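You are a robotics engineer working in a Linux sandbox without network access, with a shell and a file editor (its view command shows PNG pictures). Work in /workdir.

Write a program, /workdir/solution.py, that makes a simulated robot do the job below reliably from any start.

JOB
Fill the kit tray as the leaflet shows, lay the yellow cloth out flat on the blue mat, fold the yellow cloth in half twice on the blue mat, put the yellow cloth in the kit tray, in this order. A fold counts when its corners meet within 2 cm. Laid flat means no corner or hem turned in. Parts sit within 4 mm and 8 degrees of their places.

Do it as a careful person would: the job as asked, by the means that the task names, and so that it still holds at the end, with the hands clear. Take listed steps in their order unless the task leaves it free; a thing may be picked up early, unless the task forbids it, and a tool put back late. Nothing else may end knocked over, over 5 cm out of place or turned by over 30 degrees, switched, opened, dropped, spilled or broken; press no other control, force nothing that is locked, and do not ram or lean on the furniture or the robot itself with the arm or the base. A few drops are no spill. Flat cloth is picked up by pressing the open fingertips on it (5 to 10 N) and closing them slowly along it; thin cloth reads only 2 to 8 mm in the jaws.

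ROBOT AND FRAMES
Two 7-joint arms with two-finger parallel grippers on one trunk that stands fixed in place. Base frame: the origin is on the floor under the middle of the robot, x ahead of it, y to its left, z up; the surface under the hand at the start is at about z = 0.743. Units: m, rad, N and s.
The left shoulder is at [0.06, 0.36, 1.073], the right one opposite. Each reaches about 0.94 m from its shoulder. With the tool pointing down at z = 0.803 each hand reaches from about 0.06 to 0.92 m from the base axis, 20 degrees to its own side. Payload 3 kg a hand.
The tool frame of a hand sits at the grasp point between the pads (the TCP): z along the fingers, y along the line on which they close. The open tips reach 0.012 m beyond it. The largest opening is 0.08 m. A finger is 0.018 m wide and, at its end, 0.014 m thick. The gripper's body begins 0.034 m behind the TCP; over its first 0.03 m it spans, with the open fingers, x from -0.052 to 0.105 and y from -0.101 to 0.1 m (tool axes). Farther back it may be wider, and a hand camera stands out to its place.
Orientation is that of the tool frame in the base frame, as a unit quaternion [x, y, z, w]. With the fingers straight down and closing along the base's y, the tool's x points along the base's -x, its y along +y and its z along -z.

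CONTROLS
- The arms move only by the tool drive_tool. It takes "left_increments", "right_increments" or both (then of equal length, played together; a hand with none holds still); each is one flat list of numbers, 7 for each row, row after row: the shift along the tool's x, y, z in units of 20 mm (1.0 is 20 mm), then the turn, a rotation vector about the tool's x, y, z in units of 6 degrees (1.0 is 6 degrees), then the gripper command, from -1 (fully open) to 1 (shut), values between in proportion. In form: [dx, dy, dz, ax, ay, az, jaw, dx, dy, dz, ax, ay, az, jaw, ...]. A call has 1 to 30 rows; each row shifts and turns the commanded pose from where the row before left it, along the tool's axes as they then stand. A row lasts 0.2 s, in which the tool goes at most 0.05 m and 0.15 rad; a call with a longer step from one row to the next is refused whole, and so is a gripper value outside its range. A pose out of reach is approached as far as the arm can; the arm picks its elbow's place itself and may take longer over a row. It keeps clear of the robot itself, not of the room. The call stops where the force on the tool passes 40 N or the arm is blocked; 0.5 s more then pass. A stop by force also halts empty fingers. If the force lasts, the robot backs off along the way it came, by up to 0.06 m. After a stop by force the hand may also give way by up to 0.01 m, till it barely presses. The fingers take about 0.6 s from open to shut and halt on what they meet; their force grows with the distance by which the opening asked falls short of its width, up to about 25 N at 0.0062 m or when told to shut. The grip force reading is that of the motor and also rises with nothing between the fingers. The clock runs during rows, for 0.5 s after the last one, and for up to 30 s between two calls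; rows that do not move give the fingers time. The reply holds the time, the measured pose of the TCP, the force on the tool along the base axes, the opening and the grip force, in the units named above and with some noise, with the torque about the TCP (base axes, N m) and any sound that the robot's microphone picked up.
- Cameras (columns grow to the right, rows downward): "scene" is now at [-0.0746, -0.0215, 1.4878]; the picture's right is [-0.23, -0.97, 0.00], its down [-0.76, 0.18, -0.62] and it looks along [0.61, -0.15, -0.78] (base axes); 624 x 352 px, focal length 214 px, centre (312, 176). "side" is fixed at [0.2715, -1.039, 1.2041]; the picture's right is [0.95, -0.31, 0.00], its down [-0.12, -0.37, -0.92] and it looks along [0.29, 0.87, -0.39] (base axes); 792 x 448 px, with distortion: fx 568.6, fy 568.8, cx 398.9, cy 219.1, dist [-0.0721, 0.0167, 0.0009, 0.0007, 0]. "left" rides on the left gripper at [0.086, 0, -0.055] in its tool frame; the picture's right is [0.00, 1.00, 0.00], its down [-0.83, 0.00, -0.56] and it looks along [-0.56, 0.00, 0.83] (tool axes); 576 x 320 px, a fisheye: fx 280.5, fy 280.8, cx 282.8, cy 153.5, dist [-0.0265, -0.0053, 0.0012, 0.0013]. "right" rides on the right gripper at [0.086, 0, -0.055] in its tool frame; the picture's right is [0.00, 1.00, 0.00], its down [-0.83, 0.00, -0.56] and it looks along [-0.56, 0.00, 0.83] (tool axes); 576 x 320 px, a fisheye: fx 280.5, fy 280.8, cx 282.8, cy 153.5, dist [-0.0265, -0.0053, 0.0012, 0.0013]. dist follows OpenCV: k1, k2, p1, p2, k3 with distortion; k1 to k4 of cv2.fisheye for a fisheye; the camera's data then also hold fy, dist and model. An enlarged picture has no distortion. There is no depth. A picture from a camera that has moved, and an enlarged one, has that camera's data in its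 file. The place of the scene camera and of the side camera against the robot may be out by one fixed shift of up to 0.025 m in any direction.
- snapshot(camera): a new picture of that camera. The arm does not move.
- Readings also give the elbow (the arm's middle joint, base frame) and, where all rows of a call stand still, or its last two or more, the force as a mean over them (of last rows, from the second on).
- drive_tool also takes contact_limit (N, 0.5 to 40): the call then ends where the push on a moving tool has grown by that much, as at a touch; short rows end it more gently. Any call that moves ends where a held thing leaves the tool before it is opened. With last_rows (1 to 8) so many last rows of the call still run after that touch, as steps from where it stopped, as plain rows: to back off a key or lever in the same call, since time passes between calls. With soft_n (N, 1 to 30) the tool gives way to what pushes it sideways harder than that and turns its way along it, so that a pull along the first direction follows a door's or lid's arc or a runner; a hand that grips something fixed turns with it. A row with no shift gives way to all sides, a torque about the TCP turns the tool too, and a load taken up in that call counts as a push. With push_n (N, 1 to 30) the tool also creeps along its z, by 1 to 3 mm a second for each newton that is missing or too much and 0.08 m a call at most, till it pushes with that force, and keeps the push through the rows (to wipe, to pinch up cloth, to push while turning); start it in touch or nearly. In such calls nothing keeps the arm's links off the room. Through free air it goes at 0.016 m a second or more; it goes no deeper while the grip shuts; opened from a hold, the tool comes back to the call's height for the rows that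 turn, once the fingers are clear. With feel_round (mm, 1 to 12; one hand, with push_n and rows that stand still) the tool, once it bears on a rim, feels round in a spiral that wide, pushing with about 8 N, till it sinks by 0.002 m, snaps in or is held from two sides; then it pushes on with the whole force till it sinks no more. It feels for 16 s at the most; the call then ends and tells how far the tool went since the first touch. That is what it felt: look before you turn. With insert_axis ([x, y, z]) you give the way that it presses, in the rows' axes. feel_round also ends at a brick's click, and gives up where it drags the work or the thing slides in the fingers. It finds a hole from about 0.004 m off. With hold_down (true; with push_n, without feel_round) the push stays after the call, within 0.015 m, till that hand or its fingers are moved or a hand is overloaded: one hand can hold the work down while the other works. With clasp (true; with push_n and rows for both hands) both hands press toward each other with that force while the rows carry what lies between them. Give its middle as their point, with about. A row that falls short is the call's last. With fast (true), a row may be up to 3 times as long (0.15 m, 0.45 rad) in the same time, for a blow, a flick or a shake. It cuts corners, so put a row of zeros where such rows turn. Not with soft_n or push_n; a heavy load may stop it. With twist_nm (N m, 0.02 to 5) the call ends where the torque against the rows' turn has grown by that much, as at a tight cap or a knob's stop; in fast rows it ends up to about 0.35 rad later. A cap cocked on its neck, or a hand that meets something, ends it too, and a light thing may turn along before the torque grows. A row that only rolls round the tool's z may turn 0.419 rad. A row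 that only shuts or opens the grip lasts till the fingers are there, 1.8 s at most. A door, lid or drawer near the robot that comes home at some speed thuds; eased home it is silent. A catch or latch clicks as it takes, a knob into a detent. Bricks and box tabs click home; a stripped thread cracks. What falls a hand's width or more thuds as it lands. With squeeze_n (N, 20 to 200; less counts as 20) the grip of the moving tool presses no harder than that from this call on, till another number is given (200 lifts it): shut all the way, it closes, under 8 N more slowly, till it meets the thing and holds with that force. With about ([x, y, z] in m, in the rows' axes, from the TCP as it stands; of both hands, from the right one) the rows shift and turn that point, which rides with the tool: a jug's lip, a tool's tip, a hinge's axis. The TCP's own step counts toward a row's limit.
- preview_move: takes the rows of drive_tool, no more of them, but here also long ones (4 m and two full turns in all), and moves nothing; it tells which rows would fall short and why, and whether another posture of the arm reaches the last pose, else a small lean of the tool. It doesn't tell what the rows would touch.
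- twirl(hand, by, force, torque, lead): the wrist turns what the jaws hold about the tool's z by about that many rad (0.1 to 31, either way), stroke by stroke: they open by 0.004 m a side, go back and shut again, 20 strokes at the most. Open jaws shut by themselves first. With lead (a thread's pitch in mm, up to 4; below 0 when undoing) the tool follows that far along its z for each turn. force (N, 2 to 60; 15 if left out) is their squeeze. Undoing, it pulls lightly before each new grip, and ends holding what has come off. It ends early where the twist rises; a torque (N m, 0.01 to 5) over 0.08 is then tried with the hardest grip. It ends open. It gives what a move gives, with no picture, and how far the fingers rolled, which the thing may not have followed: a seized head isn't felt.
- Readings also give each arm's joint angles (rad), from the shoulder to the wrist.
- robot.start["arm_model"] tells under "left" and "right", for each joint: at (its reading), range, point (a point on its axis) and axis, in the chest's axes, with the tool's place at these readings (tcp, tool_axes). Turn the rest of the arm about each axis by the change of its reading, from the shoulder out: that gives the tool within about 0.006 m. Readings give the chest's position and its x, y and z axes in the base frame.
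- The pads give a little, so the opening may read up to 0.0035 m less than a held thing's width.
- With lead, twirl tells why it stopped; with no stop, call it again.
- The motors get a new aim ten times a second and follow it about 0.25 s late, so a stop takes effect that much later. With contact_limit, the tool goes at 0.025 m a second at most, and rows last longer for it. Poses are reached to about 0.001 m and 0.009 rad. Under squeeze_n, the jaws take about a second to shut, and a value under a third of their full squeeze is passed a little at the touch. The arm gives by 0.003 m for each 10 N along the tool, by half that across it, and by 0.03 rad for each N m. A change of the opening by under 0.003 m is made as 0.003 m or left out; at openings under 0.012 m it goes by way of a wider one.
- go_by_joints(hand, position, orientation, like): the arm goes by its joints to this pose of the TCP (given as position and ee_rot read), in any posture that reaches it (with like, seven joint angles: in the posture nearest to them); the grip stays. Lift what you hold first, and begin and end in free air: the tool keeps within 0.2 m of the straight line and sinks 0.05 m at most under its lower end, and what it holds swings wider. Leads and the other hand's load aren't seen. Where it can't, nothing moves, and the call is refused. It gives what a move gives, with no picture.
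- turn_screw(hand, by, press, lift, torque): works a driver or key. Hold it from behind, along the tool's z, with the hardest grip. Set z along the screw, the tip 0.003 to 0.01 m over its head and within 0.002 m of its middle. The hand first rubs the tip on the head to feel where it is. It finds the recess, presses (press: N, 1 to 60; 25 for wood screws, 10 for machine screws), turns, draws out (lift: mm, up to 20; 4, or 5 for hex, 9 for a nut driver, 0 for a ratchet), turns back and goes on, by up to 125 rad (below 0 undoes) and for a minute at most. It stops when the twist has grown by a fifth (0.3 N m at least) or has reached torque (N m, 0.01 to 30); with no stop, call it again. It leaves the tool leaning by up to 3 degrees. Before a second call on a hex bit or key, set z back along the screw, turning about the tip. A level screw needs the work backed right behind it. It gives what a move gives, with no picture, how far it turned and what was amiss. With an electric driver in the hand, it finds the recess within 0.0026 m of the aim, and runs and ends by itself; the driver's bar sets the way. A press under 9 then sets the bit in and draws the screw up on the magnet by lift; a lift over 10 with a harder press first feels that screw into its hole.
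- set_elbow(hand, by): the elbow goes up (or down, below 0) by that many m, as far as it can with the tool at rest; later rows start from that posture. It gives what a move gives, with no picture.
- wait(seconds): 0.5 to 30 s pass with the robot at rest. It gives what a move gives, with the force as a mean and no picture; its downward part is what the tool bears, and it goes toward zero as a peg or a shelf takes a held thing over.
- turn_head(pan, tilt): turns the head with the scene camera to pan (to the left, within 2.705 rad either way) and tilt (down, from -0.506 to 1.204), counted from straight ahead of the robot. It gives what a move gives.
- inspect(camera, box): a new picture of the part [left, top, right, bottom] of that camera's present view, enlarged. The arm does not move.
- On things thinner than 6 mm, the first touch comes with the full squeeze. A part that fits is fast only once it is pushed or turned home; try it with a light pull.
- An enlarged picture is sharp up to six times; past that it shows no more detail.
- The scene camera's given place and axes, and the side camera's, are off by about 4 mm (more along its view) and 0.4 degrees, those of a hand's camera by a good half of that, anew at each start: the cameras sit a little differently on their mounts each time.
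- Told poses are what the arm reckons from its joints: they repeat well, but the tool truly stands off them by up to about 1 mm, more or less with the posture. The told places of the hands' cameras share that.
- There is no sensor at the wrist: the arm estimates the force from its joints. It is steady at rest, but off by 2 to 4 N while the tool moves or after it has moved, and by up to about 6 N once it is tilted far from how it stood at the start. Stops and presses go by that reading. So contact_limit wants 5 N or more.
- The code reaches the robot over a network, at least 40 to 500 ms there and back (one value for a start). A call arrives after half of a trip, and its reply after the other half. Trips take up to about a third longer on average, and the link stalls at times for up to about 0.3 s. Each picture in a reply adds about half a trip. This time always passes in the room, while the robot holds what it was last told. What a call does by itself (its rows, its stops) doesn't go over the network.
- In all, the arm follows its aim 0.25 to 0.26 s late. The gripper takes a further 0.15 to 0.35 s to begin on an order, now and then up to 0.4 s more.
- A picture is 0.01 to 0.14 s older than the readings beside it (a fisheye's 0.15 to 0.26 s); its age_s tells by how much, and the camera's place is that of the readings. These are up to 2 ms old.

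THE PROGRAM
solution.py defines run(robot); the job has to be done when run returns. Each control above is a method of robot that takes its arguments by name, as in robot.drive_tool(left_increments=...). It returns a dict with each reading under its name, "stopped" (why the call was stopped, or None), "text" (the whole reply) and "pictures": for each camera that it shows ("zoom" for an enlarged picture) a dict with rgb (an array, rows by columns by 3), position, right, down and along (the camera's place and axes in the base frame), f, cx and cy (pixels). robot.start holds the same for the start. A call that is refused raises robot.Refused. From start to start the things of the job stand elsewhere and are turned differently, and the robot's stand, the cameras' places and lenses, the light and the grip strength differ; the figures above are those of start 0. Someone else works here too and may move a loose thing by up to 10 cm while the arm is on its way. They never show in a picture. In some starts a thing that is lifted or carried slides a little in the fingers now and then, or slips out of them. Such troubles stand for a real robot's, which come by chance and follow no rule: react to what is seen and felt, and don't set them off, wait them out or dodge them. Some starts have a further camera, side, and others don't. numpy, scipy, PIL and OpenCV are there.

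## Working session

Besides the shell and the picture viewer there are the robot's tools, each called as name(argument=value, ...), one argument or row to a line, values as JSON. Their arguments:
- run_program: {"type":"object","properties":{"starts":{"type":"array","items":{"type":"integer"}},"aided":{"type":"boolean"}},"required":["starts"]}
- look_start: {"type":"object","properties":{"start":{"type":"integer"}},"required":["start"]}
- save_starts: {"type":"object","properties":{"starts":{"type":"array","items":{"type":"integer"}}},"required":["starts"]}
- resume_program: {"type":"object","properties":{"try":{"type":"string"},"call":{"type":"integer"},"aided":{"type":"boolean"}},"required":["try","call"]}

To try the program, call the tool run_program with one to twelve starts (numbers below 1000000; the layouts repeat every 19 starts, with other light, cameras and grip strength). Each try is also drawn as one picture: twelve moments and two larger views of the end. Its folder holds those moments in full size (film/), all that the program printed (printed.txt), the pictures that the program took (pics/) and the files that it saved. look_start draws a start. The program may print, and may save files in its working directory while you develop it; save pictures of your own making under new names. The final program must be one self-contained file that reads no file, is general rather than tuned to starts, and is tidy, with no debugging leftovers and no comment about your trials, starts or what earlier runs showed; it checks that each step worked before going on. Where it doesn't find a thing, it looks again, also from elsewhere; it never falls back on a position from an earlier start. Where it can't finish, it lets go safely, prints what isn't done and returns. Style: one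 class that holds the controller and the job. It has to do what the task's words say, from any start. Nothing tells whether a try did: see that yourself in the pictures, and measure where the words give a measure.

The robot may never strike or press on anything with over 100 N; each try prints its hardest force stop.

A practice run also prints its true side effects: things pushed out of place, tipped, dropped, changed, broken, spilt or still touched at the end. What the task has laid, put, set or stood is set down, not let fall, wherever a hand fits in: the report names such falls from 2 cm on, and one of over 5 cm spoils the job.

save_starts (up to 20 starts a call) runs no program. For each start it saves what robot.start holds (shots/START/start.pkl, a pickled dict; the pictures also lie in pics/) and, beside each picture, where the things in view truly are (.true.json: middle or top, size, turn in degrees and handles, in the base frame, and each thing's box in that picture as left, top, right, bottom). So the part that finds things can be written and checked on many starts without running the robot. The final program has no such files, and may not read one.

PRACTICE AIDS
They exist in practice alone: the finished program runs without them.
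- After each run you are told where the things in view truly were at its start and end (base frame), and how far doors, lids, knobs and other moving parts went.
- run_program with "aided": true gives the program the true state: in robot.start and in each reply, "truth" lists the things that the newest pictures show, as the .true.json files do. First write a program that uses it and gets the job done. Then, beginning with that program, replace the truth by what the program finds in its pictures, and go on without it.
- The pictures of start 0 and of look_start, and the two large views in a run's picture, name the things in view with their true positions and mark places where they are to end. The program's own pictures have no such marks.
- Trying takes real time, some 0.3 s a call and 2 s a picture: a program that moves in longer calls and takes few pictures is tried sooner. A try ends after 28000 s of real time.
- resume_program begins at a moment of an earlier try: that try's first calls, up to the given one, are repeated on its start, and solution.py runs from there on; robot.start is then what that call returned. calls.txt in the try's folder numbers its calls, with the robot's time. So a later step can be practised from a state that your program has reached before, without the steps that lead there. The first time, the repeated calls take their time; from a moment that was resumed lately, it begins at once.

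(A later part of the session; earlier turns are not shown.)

View /workdir/dev/m.png

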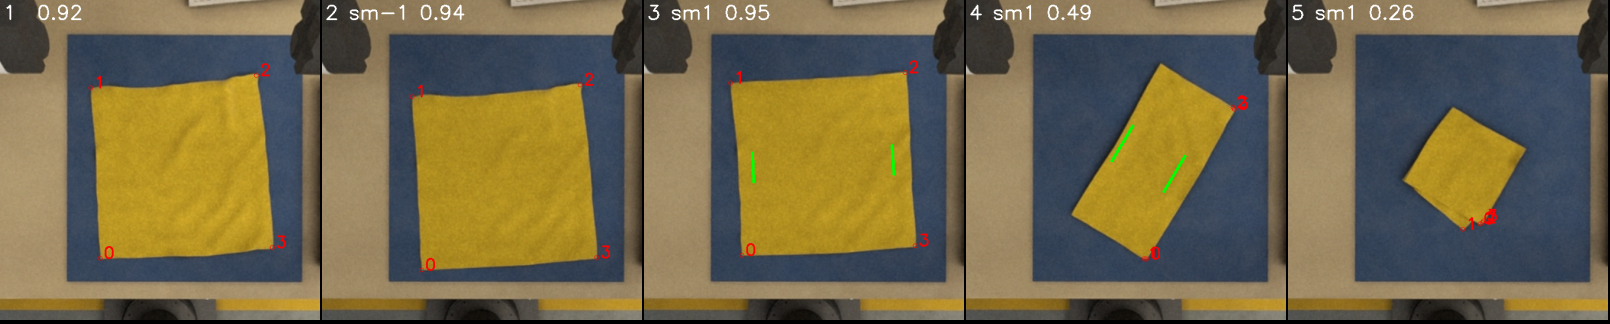

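```bash
cd /workdir && wc -l dev/*.py && cat dev/cloth.py
```

```text
    35 dev/an1.py
   237 dev/base.py
    28 dev/chain.py
    86 dev/chook.py
    23 dev/chroma.py
   487 dev/cloth.py
   313 dev/cloth_old.py
   398 dev/cloth_old2.py
   452 dev/cloth_old3.py
   470 dev/cloth_old4.py
    15 dev/crops.py
    11 dev/d1.py
    12 dev/d2.py
     3 dev/d3.py
    21 dev/d4.py
    27 dev/e1.py
    18 dev/e10.py
    16 dev/e11.py
    13 dev/e12.py
    19 dev/e13.py
    27 dev/e14.py
    13 dev/e15.py
    19 dev/e16.py
    14 dev/e17.py
    16 dev/e18.py
    16 dev/e2.py
    34 dev/e3.py
    21 dev/e4.py
    21 dev/e5.py
    16 dev/e6.py
    21 dev/e7.py
    19 dev/e8.py
    20 dev/e9.py
   203 dev/fb.py
    17 dev/foldsheet.py
    23 dev/fx.py
    50 dev/hook.py
   632 dev/job.py
   635 dev/job_old4.py
    10 dev/mont.py
    23 dev/rack.py
    11 dev/row.py
    13 dev/sheet.py
    11 dev/summ.py
    16 dev/t1.py
    15 dev/t2.py
    30 dev/t3.py
    14 dev/tile.py
     6 dev/tiles.py
    41 dev/top.py
    19 dev/unf.py
     3 dev/vs.py
    15 dev/zoomv.py
  4728 total

    # ------------------------------------------------------------------ seeing the cloth

    def outline(self, picture, centre):
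        """The cloth's outline as points 2 mm apart, anticlockwise; None where no cloth is seen."""
        grid = self.grid(centre, 0.38, 0.001)
        mask = np.uint8(self.plan(picture, grid, CLOTH_TOP, self.tint(picture['rgb'], 'yellow')) > 0.5)
        mask = cv2.morphologyEx(cv2.morphologyEx(mask, cv2.MORPH_CLOSE, np.ones((3, 3))), cv2.MORPH_OPEN, np.ones((3, 3)))
        contours = cv2.findContours(mask, cv2.RETR_EXTERNAL, cv2.CHAIN_APPROX_NONE)[0]
        cells = max(contours, key=cv2.contourArea)[:, 0] if contours else None
        if cells is None or cv2.contourArea(cells) < 3000:
            return None
        points = grid[cells[:, 1], cells[:, 0]]
        points = sum(np.roll(points, k, axis=0) for k in range(-2, 3)) / 5
        points = np.vstack([points, points[:1]])
        run = np.r_[0, np.cumsum(np.linalg.norm(np.diff(points, axis=0), axis=1))]
        points = np.stack([np.interp(np.arange(0, run[-1], 0.002), run, column) for column in points.T], 1)
        return points if cv2.contourArea(np.float32(points), True) > 0 else points[::-1]

    def see_cloth(self, hand='right', offset=(0.0, 0.02)):
        spot = self.mat + offset
        return self.outline(self.overview(hand, spot, CLOTH_BOX, 0.52), spot)

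    def bend(self, outline, span=12):
        """For each point of the outline: the way into the cloth, and how sharply it turns outward there."""
        ahead, back = (self.unit(np.roll(outline, k, axis=0) - outline) for k in (-span, span))
        inward = self.unit(ahead - back) @ np.array([[0, 1], [-1, 0]])
        return inward, np.sum(inward * ahead, axis=1)

    def tip(self, outline, standing_out):
        """The index of the outline's point that best joins standing out with being sharp."""
        return int(np.argmax(standing_out + 0.04 * self.bend(outline)[1]))

    def corners(self, outline, turn=0):
        """The indices of the points that stand out most to the near right, far right, far left and near left."""
        turn = self.nearest(cv2.minAreaRect(np.float32(outline))[2], turn, 90)
        return [int(np.argmax(outline @ self.heading(turn + angle))) for angle in (-135, -45, 45, 135)]

    def square(self, outline, turn=0):
        """Where the edges meet at the four corners, and by how much the cloth falls short of each."""
        points, missing = [], []
        for i in self.corners(outline, turn):
            lines = [cv2.fitLine(np.float32(np.roll(outline, -i, axis=0)[part]), cv2.DIST_L1, 0, 1e-5, 1e-3).ravel()
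                     for part in (np.s_[18:48], np.s_[-48:-18])]
            ways = np.stack([lines[0][:2], -lines[1][:2]], 1)
            if abs(np.linalg.det(ways)) < 0.5:
                points.append(outline[i])
                missing.append(0.03)
                continue
            point = lines[0][2:] + lines[0][:2] * np.linalg.solve(ways, lines[1][2:] - lines[0][2:])[0]
            out = self.unit(point - outline.mean(axis=0))
            points.append(point)
            missing.append(point @ out - (outline @ out).max())
        return np.array(points), np.array(missing)

    @staticmethod
    def sides(points):
        """The lengths of the right, far, left and near side."""
        return np.linalg.norm(np.roll(points, -1, axis=0) - points, axis=1)

    @staticmethod
    def share(outline):
        """The outline's area as a share of the flat cloth's."""
        return cv2.contourArea(np.float32(outline)) / SIDE ** 2

    def find_cloth(self):
        """The outline, seen from above the mat or else from above the rest of the table."""
        for offset in ((0, 0.02), (0.08, 0.3), (-0.1, 0.3), (0, -0.3), (0.1, 0.45)):
            for _ in range(2):
                hand = 'left' if offset[1] > 0.17 else 'right'
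                self.use(hand)
                outline = self.see_cloth(hand, offset)
                if outline is None:
                    break
                middle = outline.mean(axis=0) - self.mat
                if np.abs(middle - offset).max() < 0.13:
                    return outline
                offset = np.clip(middle, [-0.15, -0.35], [0.12, 0.45])
        raise LookupError('the cloth is not to be seen')

    # ------------------------------------------------------------------ handling the cloth

    @staticmethod
    def farthest(hand, y, z):
        """The greatest x that the hand reaches with its fingers down."""
        radius = np.sqrt(0.719 ** 2 - (z - 0.863) ** 2) + 0.07
        return SHOULDER[hand][0] + np.sqrt(max(radius ** 2 - (y - SHOULDER[hand][1]) ** 2, 0))

    def clear(self, hand, spots):
        """For each spot, whether the hand can pinch there: within its reach, on the table and off the tray."""
        return ((np.linalg.norm(spots - SHOULDER[hand], axis=-1) < 0.78) & (spots[..., 0] > self.mat[0] - 0.215)
                & ((np.abs(spots - self.tray) - np.array(TRAY_SIDES) / 2).max(axis=-1) > 0.06))

    def holds_cloth(self, *hands):
        return all(self.opening[hand] == 0 and 0.0008 < self.width(hand) < 0.014 for hand in hands)

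    def pair(self, middle, apart, z, direction=90):
        """A leg for both hands side by side; direction is the way from the right one to the left one."""
        half = self.heading(direction) * apart / 2
        reversed_ = self.heading(self.aim['right'][1][0]) @ (self.aim['left'][0] - self.aim['right'][0])[:2] < 0
        return {'left': dict(at=[*middle + half, z], yaw=direction - 180, roll=0),
                'right': dict(at=[*middle - half, z], yaw=direction - 180 * reversed_, roll=0)}

    def across(self, right, left):
        """Grips for both hands at these spots, with the jaws closing across the line between them."""
        direction = self.nearest(self.angle(left - right), 90, 360)
        return {'left': (left, direction - 180), 'right': (right, direction - 180 * (direction > 150))}

    def apart(self):
        return float(np.linalg.norm(self.aim['left'][0] - self.aim['right'][0]))

    def touch(self, grips, jaws, high=(0, 0), pitch=0):
        """Brings the fingertips down to just above the cloth.

        grips gives each hand its spot and yaw; the finger that stands toward high is lifted a little.
        """
        def leg(rise, least=0.0):
            return {hand: dict(at=[*spot + max(least - half, 0) * self.unit(spot - middle),
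                                   TOUCH - MAT + self.floor(spot) + rise + 0.00015 * pitch],
                               yaw=yaw, pitch=pitch, roll=TILT * self.heading(yaw + 90) @ high, jaws=jaws)
                    for hand, (spot, yaw) in grips.items()}

        spots = np.array([spot for spot, _ in grips.values()])
        middle, half = spots.mean(axis=0), np.linalg.norm(spots[0] - spots[-1]) / 2
        for hand, wish in leg(0.15, 0.15).items():
            if abs(self.state[hand + '_joint angles'][2]) > 0.65:
                self.travel(hand, wish)
        return self.move({hand: self.raised(hand, 0.84) for hand in grips}, leg(0.13, 0.15), leg(0.04),
                         dict(leg(0.012), step=0.015), dict(leg(0.0025), step=0.004), step=0.05)

    def secure(self, hands, thickest):
        """Eases and shuts jaws again that have jammed on the cloth, and tells whether all the hands hold it."""
        for _ in range(2):
            jammed = [hand for hand in hands if self.width(hand) > thickest]
            if jammed:
                print('jam', [self.width(hand) for hand in hands])
                self.move({hand: self.raised(hand, TOUCH + 0.002) for hand in jammed})
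                self.move({hand: dict(jaws=self.width(hand) + 0.004) for hand in jammed})
                self.move({hand: dict(jaws=0.0) for hand in jammed})
        return self.holds_cloth(*hands)

    def pinch(self, grips, jaws=0.045, force=9, pitch=0):
        """Presses open fingertips on the cloth and closes them slowly along it."""
        if not self.touch(grips, jaws, pitch=pitch):
            return False
        self.move({**{hand: {} for hand in grips}, 'rows': 5},
                  {**{hand: dict(jaws=0.0) for hand in grips}, 'rows': round(jaws / 0.01)}, rest=5, push_n=force)
        self.secure(grips, 0.006)
        self.move({hand: self.raised(hand, TOUCH + 0.03) for hand in grips}, step=0.015)
        return self.holds_cloth(*grips)

    def bite(self, grips, inward, thickest=0.0046):
        """Holds the cloth down with one finger at each spot and pushes its edge up against that one with the other."""
        jaws = BITE + 0.013
        if not self.touch({hand: (spot - inward * jaws / 2, yaw) for hand, (spot, yaw) in grips.items()}, jaws, inward):
            return False

        def leg(rows, behind, opening):
            return {**{hand: dict(at=[*spot - behind * jaws * inward, self.aim[hand][0][2]], jaws=opening * jaws)
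                       for hand, (spot, _) in grips.items()}, 'rows': rows}

        self.move(leg(5, 0.5, 1), leg(2, 0.5, 0.67), leg(4, 0.2, 0), leg(2, 0.05, 0), rest=5, push_n=8)
        return self.secure(grips, thickest)

    def land(self, hands, forward, layers, jaws=0.05):
        """Opens the jaws and strokes the upright edge forward and down with the rear finger of each hand."""
        spots = {hand: self.aim[hand][0][:2] for hand in hands}

        def leg(ahead, rise, **opening):
            return {hand: dict(at=[*spot + ahead * forward, TOUCH + layers * LAYER + rise], **opening)
                    for hand, spot in spots.items()}

        self.move(leg(0, 0.003), dict(leg(0, 0.003, jaws=jaws), rows=1), dict(leg(0, 0.003), rows=3), leg(0.005, 0),
                  *[leg(jaws / 2 + ahead, rise) for ahead, rise in STROKE], step=0.005)
        self.move({**{hand: {} for hand in spots}, 'rows': 6}, push_n=5)
        self.move({hand: self.raised(hand, 0.9) for hand in spots}, step=0.03)

    def pinch_edge(self, hand, outline, i, inset, yaw=None):
        """Pinches the cloth at a point of its outline; where that takes nothing, farther in."""
        inward = self.bend(outline)[0][i]
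        yaw = self.nearest(self.angle(inward) + 90, EASY_YAW[hand] if yaw is None else yaw)
        return any(self.pinch({hand: (outline[i] + (inset + deeper) * inward, yaw)}, 0.045 + deeper)
                   for deeper in (0, 0.016, 0.03))

    def release(self, *hands, jaws=0.04):
        self.move({hand: dict(jaws=jaws) for hand in hands}, rest=1)
        self.move({hand: self.raised(hand, 0.85) for hand in hands}, step=0.025)

    def put_down(self):
        """Lowers what the hands hold onto the mat, opens them and takes them apart."""
        holding = [hand for hand in HANDS if self.holds_cloth(hand)]
        if len(holding) == 1 and self.aim[holding[0]][0][2] > 0.83:
            self.use(holding[0])
            self.move({holding[0]: dict(at=[*self.mat + [-0.03, -0.02], 0.95])},
                      {holding[0]: dict(at=[*self.mat + [-0.03, 0.13], 0.82])})
        low = {hand: dict(at=[*self.aim[hand][0][:2], 0.775]) for hand in holding if self.aim[hand][0][2] > 0.776}
        if low:
            self.move(low, step=0.02, contact_limit=12)
        if holding or min(self.aim[hand][0][2] for hand in HANDS) < 0.84:
            self.release(*HANDS)
        self.part()

    def part(self):
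        """Takes hands that stand close together up and away from each other."""
        for _ in range(3):
            if self.apart() > 0.25:
                return
            away = 0.07 * self.unit(self.aim['left'][0] - self.aim['right'][0])
            if self.move({hand: self.raised(hand, 0.83) for hand in HANDS},
                         {hand: dict(at=np.add(self.raised(hand, 0.87)['at'], sign * away), pitch=0)
                          for hand, sign in zip(HANDS, (1, -1))}, step=0.05):
                return
            for hand, side in zip(HANDS, (1, -1)):
                self.call('set_elbow', hand=hand, by=0.3)
                self.move({hand: dict(at=self.aim[hand][0] + [0, 0.04 * side, 0.01])})

    def swing(self, legs):
        """Swings the hanging cloth out behind the hands and lays it down after them, so that nothing tucks under."""
        if not self.move(legs[0], step=0.05, rest=3):
            return False
        self.move(*[dict(leg, rows=1) for leg in legs[1:]], fast=True)
        for hand in legs[0]:
            if abs(self.state[hand + '_joint angles'][2]) > 0.8:
                self.call('set_elbow', hand=hand, by=0.3)
        return self.holds_cloth(*legs[0])

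    def trail(self):
        """Lets the cloth hang from the left hand and lays it out at full length, to the left."""
        self.use('left')
        y = max(self.mat[1] - 0.15, -0.17)
        x = np.clip(self.mat[0] - 0.03, 0.46, self.farthest('left', y, TOUCH + TRAIL[0][1]))
        self.move({'left': self.raised('left', 0.95)}, step=0.05)
        return self.swing([{'left': dict(at=[x, y + along, TOUCH + rise], yaw=-90)} for along, rise in TRAIL])

    def lay(self, end, apart, length, direction=90, way=1):
        """Lays down what hangs by this length between the hands, so that they arrive at the end."""
        forward = way * self.heading(direction - 90)
        return self.swing([self.pair(end - back * length * forward, apart, TOUCH + max(rise * length, 0.009), direction)
                           for back, rise in SWING])

    def spread(self, end, widest, length=0.29, way=1):
        """Lets the cloth hang between both hands, as taut as it gets up to the widest, and lays it down along x."""
        top = TOUCH + length
        far = min(self.farthest('left', end[1] + widest / 2, top), self.farthest('right', end[1] - widest / 2, top))
        end = np.array([min(end[0], far + 0.03 if way > 0 else far - length), end[1]])
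        start, apart = end - [way * SWING[0][0] * length, 0], min(self.apart(), widest)
        if not self.move({hand: self.raised(hand, 0.9) for hand in HANDS}, self.pair(start, apart, top)):
            return False
        taut = not self.move(self.pair(start, widest, top), step=0.003, rest=1, contact_limit=5)
        print('apart', apart, self.apart(), taut)
        return self.holds_cloth(*HANDS) and self.lay(end, self.apart() - 0.012 * taut, length, way=way)

    # ------------------------------------------------------------------ laying the cloth flat

    def fetch(self, outline):
        """Brings the cloth from the tray, or from beside it, to the middle of the mat."""
        spots = np.vstack([outline[::5] + share * (outline.mean(axis=0) - outline[::5]) for share in (0.25, 0.6, 0.9)])
        in_tray = np.abs(spots - self.tray - [CLOTH_PLACE, 0]).max(axis=1) < 0.055
        spots = spots[in_tray | self.clear('right', spots)]
        if not len(spots):
            raise LookupError('the cloth lies where no hand can pinch it')
        self.use('right')
        if self.pinch({'right': (spots[np.argmax(spots[:, 1])], 0)}):
            self.move({'right': self.raised('right', 1.12)}, step=0.03)
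            self.move({'right': dict(at=[*self.mat + [-0.07, -0.05], 1.12])}, step=0.03)

    def far_tip(self, outline):
        """The index of the tip that lies farthest from the left hand, and each point's distance from that hand."""
        held = self.position('left')[:2]
        reach = np.linalg.norm(outline - held, axis=1)
        return self.tip(outline, reach * (outline[:, 1] < held[1])), reach

    def take_corner(self, outline):
        """Hangs the cloth by one tip after the other till its length shows that the left hand has a corner."""
        askew = sum(np.abs(self.bend(outline, span)[1] - np.sqrt(0.5)) for span in (4, 12, 40))
        i = int(np.argmax(np.linalg.norm(outline - outline.mean(axis=0), axis=1) - askew + 9 * self.clear('left', outline)))
        for needed in (0.31, 0.305, 0.3, 0.29, 0.27):
            if not self.holds_cloth('left'):
                self.use('left')
                if not self.pinch_edge('left', outline, i, 0.027):
                    return None
            if not self.trail():
                return None
            outline = self.see_cloth(offset=(self.position('left')[0], 0.06) - self.mat)
            i, reach = self.far_tip(outline)
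            print('length', reach[i])
            if reach[i] > needed:
                return outline
            self.release('left')
        return None

    def unfold(self, outline):
        """Stretches the cloth from corner to corner, so that a third corner shows, and spreads it by that one."""
        outline = self.take_corner(outline)
        if outline is None:
            return False
        i, reach = self.far_tip(outline)
        j = max((i + 45) % len(outline), (i - 45) % len(outline), key=lambda j: reach[j])
        if not (self.pinch_edge('right', outline, j, 0.016) and self.spread(
                np.maximum(self.mat + [-0.1, 0.06], [0.42, -1]), min(self.apart() + 0.05, 0.35), 0.26, -1)):
            return False
        self.release('right')
        outline = self.see_cloth(offset=(-0.04, 0.0))
        i, held = self.tip(outline, outline[:, 0]), self.position('left')[:2]
        j = min((i + 20) % len(outline), (i - 20) % len(outline), key=lambda j: np.linalg.norm(outline[j] - held))
        direction = self.nearest(self.angle(held - outline[j]), 90, 360)
        if np.linalg.norm(held - outline[j]) < 0.14 or not 40 < direction < 180:
            return False
        self.move({'left': dict(yaw=min(direction, 155) - 180)})
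        return (self.pinch_edge('right', outline, j, 0.016, min(direction, 155))
                and self.lay_out(min(self.apart() + 0.04, 0.24), 0.02))

    def lay_out(self, widest, aside=0.0):
        """Spreads the cloth on the mat by the hem that the hands hold, and strokes that hem flat."""
        end = self.mat + [np.interp(self.mat[0], [0.46, 0.66], [0.14, 0.08]), aside]
        if not self.spread(end, widest):
            return False
        self.land(HANDS, self.heading(0), 1)
        return True

    def hem_grips(self, outline, side):
        """Grips a little way in from the ends of the right (0), left (2) or near (3) side, and the way into the cloth."""
        ends = np.roll(self.corners(outline), -side)[:2]
        inward = self.heading(self.angle(outline[ends[1]] - outline[ends[0]]) + 90)
        spots = [outline[(i + way * 12) % len(outline)] + BITE * inward for i, way in zip(ends, (1, -1))]
        return self.across(*spots[::1 if side == 2 else -1]), inward

    def best_hem(self, outline):
        """The side that is most like a whole hem with both its corners, and within reach; None if there is none."""
        scores = {}
        for side, bonus in ((3, 0.015), (0, 0.005), (2, -0.01)):
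            first, last = np.roll(self.corners(outline), -side)[:2]
            edge = np.roll(outline, -first, axis=0)[:(last - first) % len(outline) + 1] - outline[first]
            length, bow = np.linalg.norm(edge[-1]), np.abs(edge @ self.heading(self.angle(edge[-1]) + 90)).max()
            grips = self.hem_grips(outline, side)[0]
            if (0.22 < length < 0.33 and bow < 0.035 and 45 < grips['left'][1] + 180 < 200
                    and all(self.clear(hand, spot) for hand, (spot, _) in grips.items())):
                scores[side] = min(length, 0.28) - 0.5 * bow + bonus
        print('hems', {k: round(v, 3) for k, v in scores.items()})
        return max(scores, key=scores.get) if scores and self.share(outline) > 0.57 else None

    def turn_over(self, outline, side):
        """Lifts the cloth by a hem and spreads it again."""
        return self.bite(*self.hem_grips(outline, side)) and self.lay_out(min(self.apart() + 0.015, 0.25))

    def unroll(self, outline, k):
        """Pushes a corner that lies turned in on top up and over with a fingertip, and presses it down."""
        points, missing = self.square(outline)
        out, flap = self.unit(points[k] - points.mean(axis=0)), max(missing[k], 0.022)
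        hand = HANDS[k < 2]
        self.use(hand)
        yaw = self.nearest(self.angle(out), EASY_YAW[hand])
        if self.touch({hand: (points[k] - (2 * flap + 0.03) * out, yaw)}, 0.0):
            self.move(*[{hand: dict(at=[*points[k] - (inside * flap + 0.009) * out, TOUCH + rise * flap])}
                        for inside, rise in UNROLL], step=0.004)
            self.move({hand: {}, 'rows': 5}, push_n=6)
        self.move({hand: self.raised(hand, 0.83)})

    def smooth(self, outline, side):
        """Presses on the two far or near corners and draws them outward and apart."""
        right, left = self.square(outline)[0][[1, 2] if side > 0 else [0, 3]]
        direction, inset = self.angle(left - right), 0.02
        along, out = self.heading(direction), self.heading(direction - 90 * side)
        if self.touch(self.across(right + inset * (along - out), left - inset * (along + out)), 0.0):
            middle, z, wide = (left + right) / 2, self.aim['left'][0][2], SIDE - inset - 0.004
            self.move({'left': {}, 'right': {}, 'rows': 5}, self.pair(middle, (self.apart() + wide) / 2, z, direction),
                      self.pair(middle, wide, z, direction), step=0.005, push_n=6)
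        self.move({hand: self.raised(hand, 0.83) for hand in HANDS})

    def on_mat(self, outline):
        return bool(np.all(np.abs(outline - self.mat) < np.array(MAT_SIDES) / 2))

    def flatness(self, outline):
        """The least of the cloth's sides and diagonals, as a share of what it should be; 0 if a part is turned in."""
        points = outline[self.corners(outline)]
        missing = self.square(outline)[1]
        diagonals = np.linalg.norm(points[:2] - points[2:], axis=1)
        print('missing', np.round(missing * 1000), 'sides', np.round(self.sides(points) * 1000), np.round(diagonals * 1000))
        if not self.on_mat(outline) or self.share(outline) < 0.89 or missing.max() >= 0.01:
            return 0.0
        return min(self.sides(points).min(), diagonals.min() / np.sqrt(2)) / SIDE

    def lay_flat(self):
        """Works on the cloth till it lies flat on the mat, and gives its outline."""
        tried, turns = set(), 0
        for _ in range(60):
            outline = self.find_cloth()
            flatness, (points, missing) = self.flatness(outline), self.square(outline)
            nearly = self.on_mat(outline) and self.share(outline) > 0.85 and self.sides(points).min() > 0.266
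            to_do = [('corner', k) for k in range(4) if missing[k] >= 0.01]
            if len([k for _, k in to_do if k in (1, 2)]) == 0:
                to_do += [('hem', -1), ('hem', 1)]
            to_do = [step for step in to_do if nearly and step not in tried]
            if flatness > (0.945 if to_do else 0.92):
                return outline
            if to_do:
                tried.add(to_do[0])
                (self.unroll if to_do[0][0] == 'corner' else self.smooth)(outline, to_do[0][1])
                continue
            tried.clear()
            side = self.best_hem(outline)
            if side is not None and turns < (6 if nearly else 3):
                turns += 1
                self.turn_over(outline, side)
            elif self.clear('left', outline).mean() > 0.25:
                turns = 0
                self.unfold(outline)
            else:
                self.fetch(outline)
            self.put_down()
        raise LookupError('the cloth could not be laid flat')

    # ------------------------------------------------------------------ folding and stowing

    def is_folded(self, outline, folds):
        """Whether the outline is that of the cloth after so many folds with corners that meet."""
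        width, length = sorted(cv2.minAreaRect(np.float32(outline))[1])
        full = self.share(outline) * SIDE ** 2 / (width * length)
        print('folded', folds, round(width, 4), round(length, 4), round(full, 3), np.round(self.square(outline, STRIP_TURN)[1] * 1000), np.round(self.sides(self.square(outline, STRIP_TURN)[0]) * 1000))
        return 0.135 < width < 0.162 and full > 0.88 and (0.275 < length < 0.312 if folds == 1 else length < 0.165)

    def drape(self, hands, end, forward, turn, layers, jaws=0.05):
        """Lifts the cloth by its fold till it hangs free, turns it, and draws it down so that it trails behind."""
        start = {hand: (self.aim[hand][0][:2], self.aim[hand][1][0]) for hand in hands}
        middle = np.mean([spot for spot, _ in start.values()], axis=0)

        def leg(place, rise, share=1.0):
            return {hand: dict(at=[*place + np.linalg.norm(spot - middle) * self.heading(
                self.angle(spot - middle) + share * turn), TOUCH + rise], yaw=yaw + share * turn, roll=0)
                for hand, (spot, yaw) in start.items()}

        first, top = end - DRAPE[0][0] * forward, DRAPE[0][1]
        self.move(*[leg(middle + share * (first - middle), top, share) for share in np.linspace(0, 1, 4)], step=0.03, rest=2)
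        self.debug('up')
        if self.holds_cloth(*hands):
            self.move(*[leg(end - back * forward, rise) for back, rise in DRAPE[1:]])
            self.debug('down')
            self.land(hands, forward, layers, jaws)

    def first_fold(self, outline):
        """Pinches the flat cloth along its middle line with both hands, so that its halves come to hang face to face."""
        near_right, far_right, far_left, near_left = self.square(outline)[0]
        right, left = (near_right + far_right) / 2, (near_left + far_left) / 2
        along, forward = self.unit(left - right), self.heading(STRIP_TURN + 90)
        if self.pinch(self.across(right + 0.03 * along, left - 0.03 * along), 0.05):
            end = np.array([np.clip(self.mat[0], 0.49, 0.62), self.mat[1]]) + 0.05 * forward
            self.drape(HANDS, end, forward, STRIP_TURN + 180 - self.angle(along), 2)

    def second_fold(self, outline):
        """Does the same across the strip, with the left hand at its closed side."""
        near_right, far_right, far_left, near_left = self.square(outline, STRIP_TURN)[0]
        right, left = (near_right + far_right) / 2, (near_left + far_left) / 2
        along = self.heading(self.angle(far_right + far_left - near_right - near_left) + 90)
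        spot = (right + left) / 2 + (np.linalg.norm(left - right) / 2 - 0.016) * along
        if self.pinch(self.across(spot - 0.102 * along, spot), 0.07, 11, 10):
            end = np.array([np.clip(self.mat[0] + 0.03, 0.53, 0.62), max(self.mat[1], -0.14)])
            self.drape(HANDS, end, self.heading(STRIP_TURN), STRIP_TURN + 90 - self.angle(along), 4)

    def stow(self, outline):
        """Takes the folded cloth by its last fold and draws it over the rim into the free part of the tray."""
        near_right, far_right, far_left, near_left = self.square(outline, STRIP_TURN)[0]
        ahead = self.angle(far_left - far_right) - 90
        inward, forward = -self.heading(ahead), self.heading(self.tray_turn - 90)
        if self.bite({'right': ((far_right + far_left) / 2 + BITE * inward, ahead + 90)}, inward, 0.009):
            end = self.tray + CLOTH_PLACE * self.heading(self.tray_turn) + 0.028 * forward
            self.drape(['right'], end, forward, self.tray_turn - 90 - ahead, 5, 0.024)

    def in_tray(self, outline):
        offsets = (outline - self.tray) @ np.stack([self.heading(self.tray_turn), self.heading(self.tray_turn + 90)], 1)
        return bool(np.all(np.abs(offsets - [CLOTH_PLACE, 0]) < 0.108))

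    def fold_and_stow(self, outline):
        for folds, fold in enumerate((self.first_fold, self.second_fold), 1):
            fold(outline)
            self.put_down()
            outline = self.find_cloth()
            if not (self.is_folded(outline, folds) and self.on_mat(outline)):
                return False
        self.find_tray()
        self.stow(outline)
        self.put_down()
        outline = self.see_cloth(offset=self.tray - self.mat + [CLOTH_PLACE, 0])
        return outline is not None and self.is_folded(outline, 3) and self.in_tray(outline)

    def pack_cloth(self):
        if not any(self.fold_and_stow(self.lay_flat()) for _ in range(8)):
            raise LookupError('the cloth did not stay folded')
```

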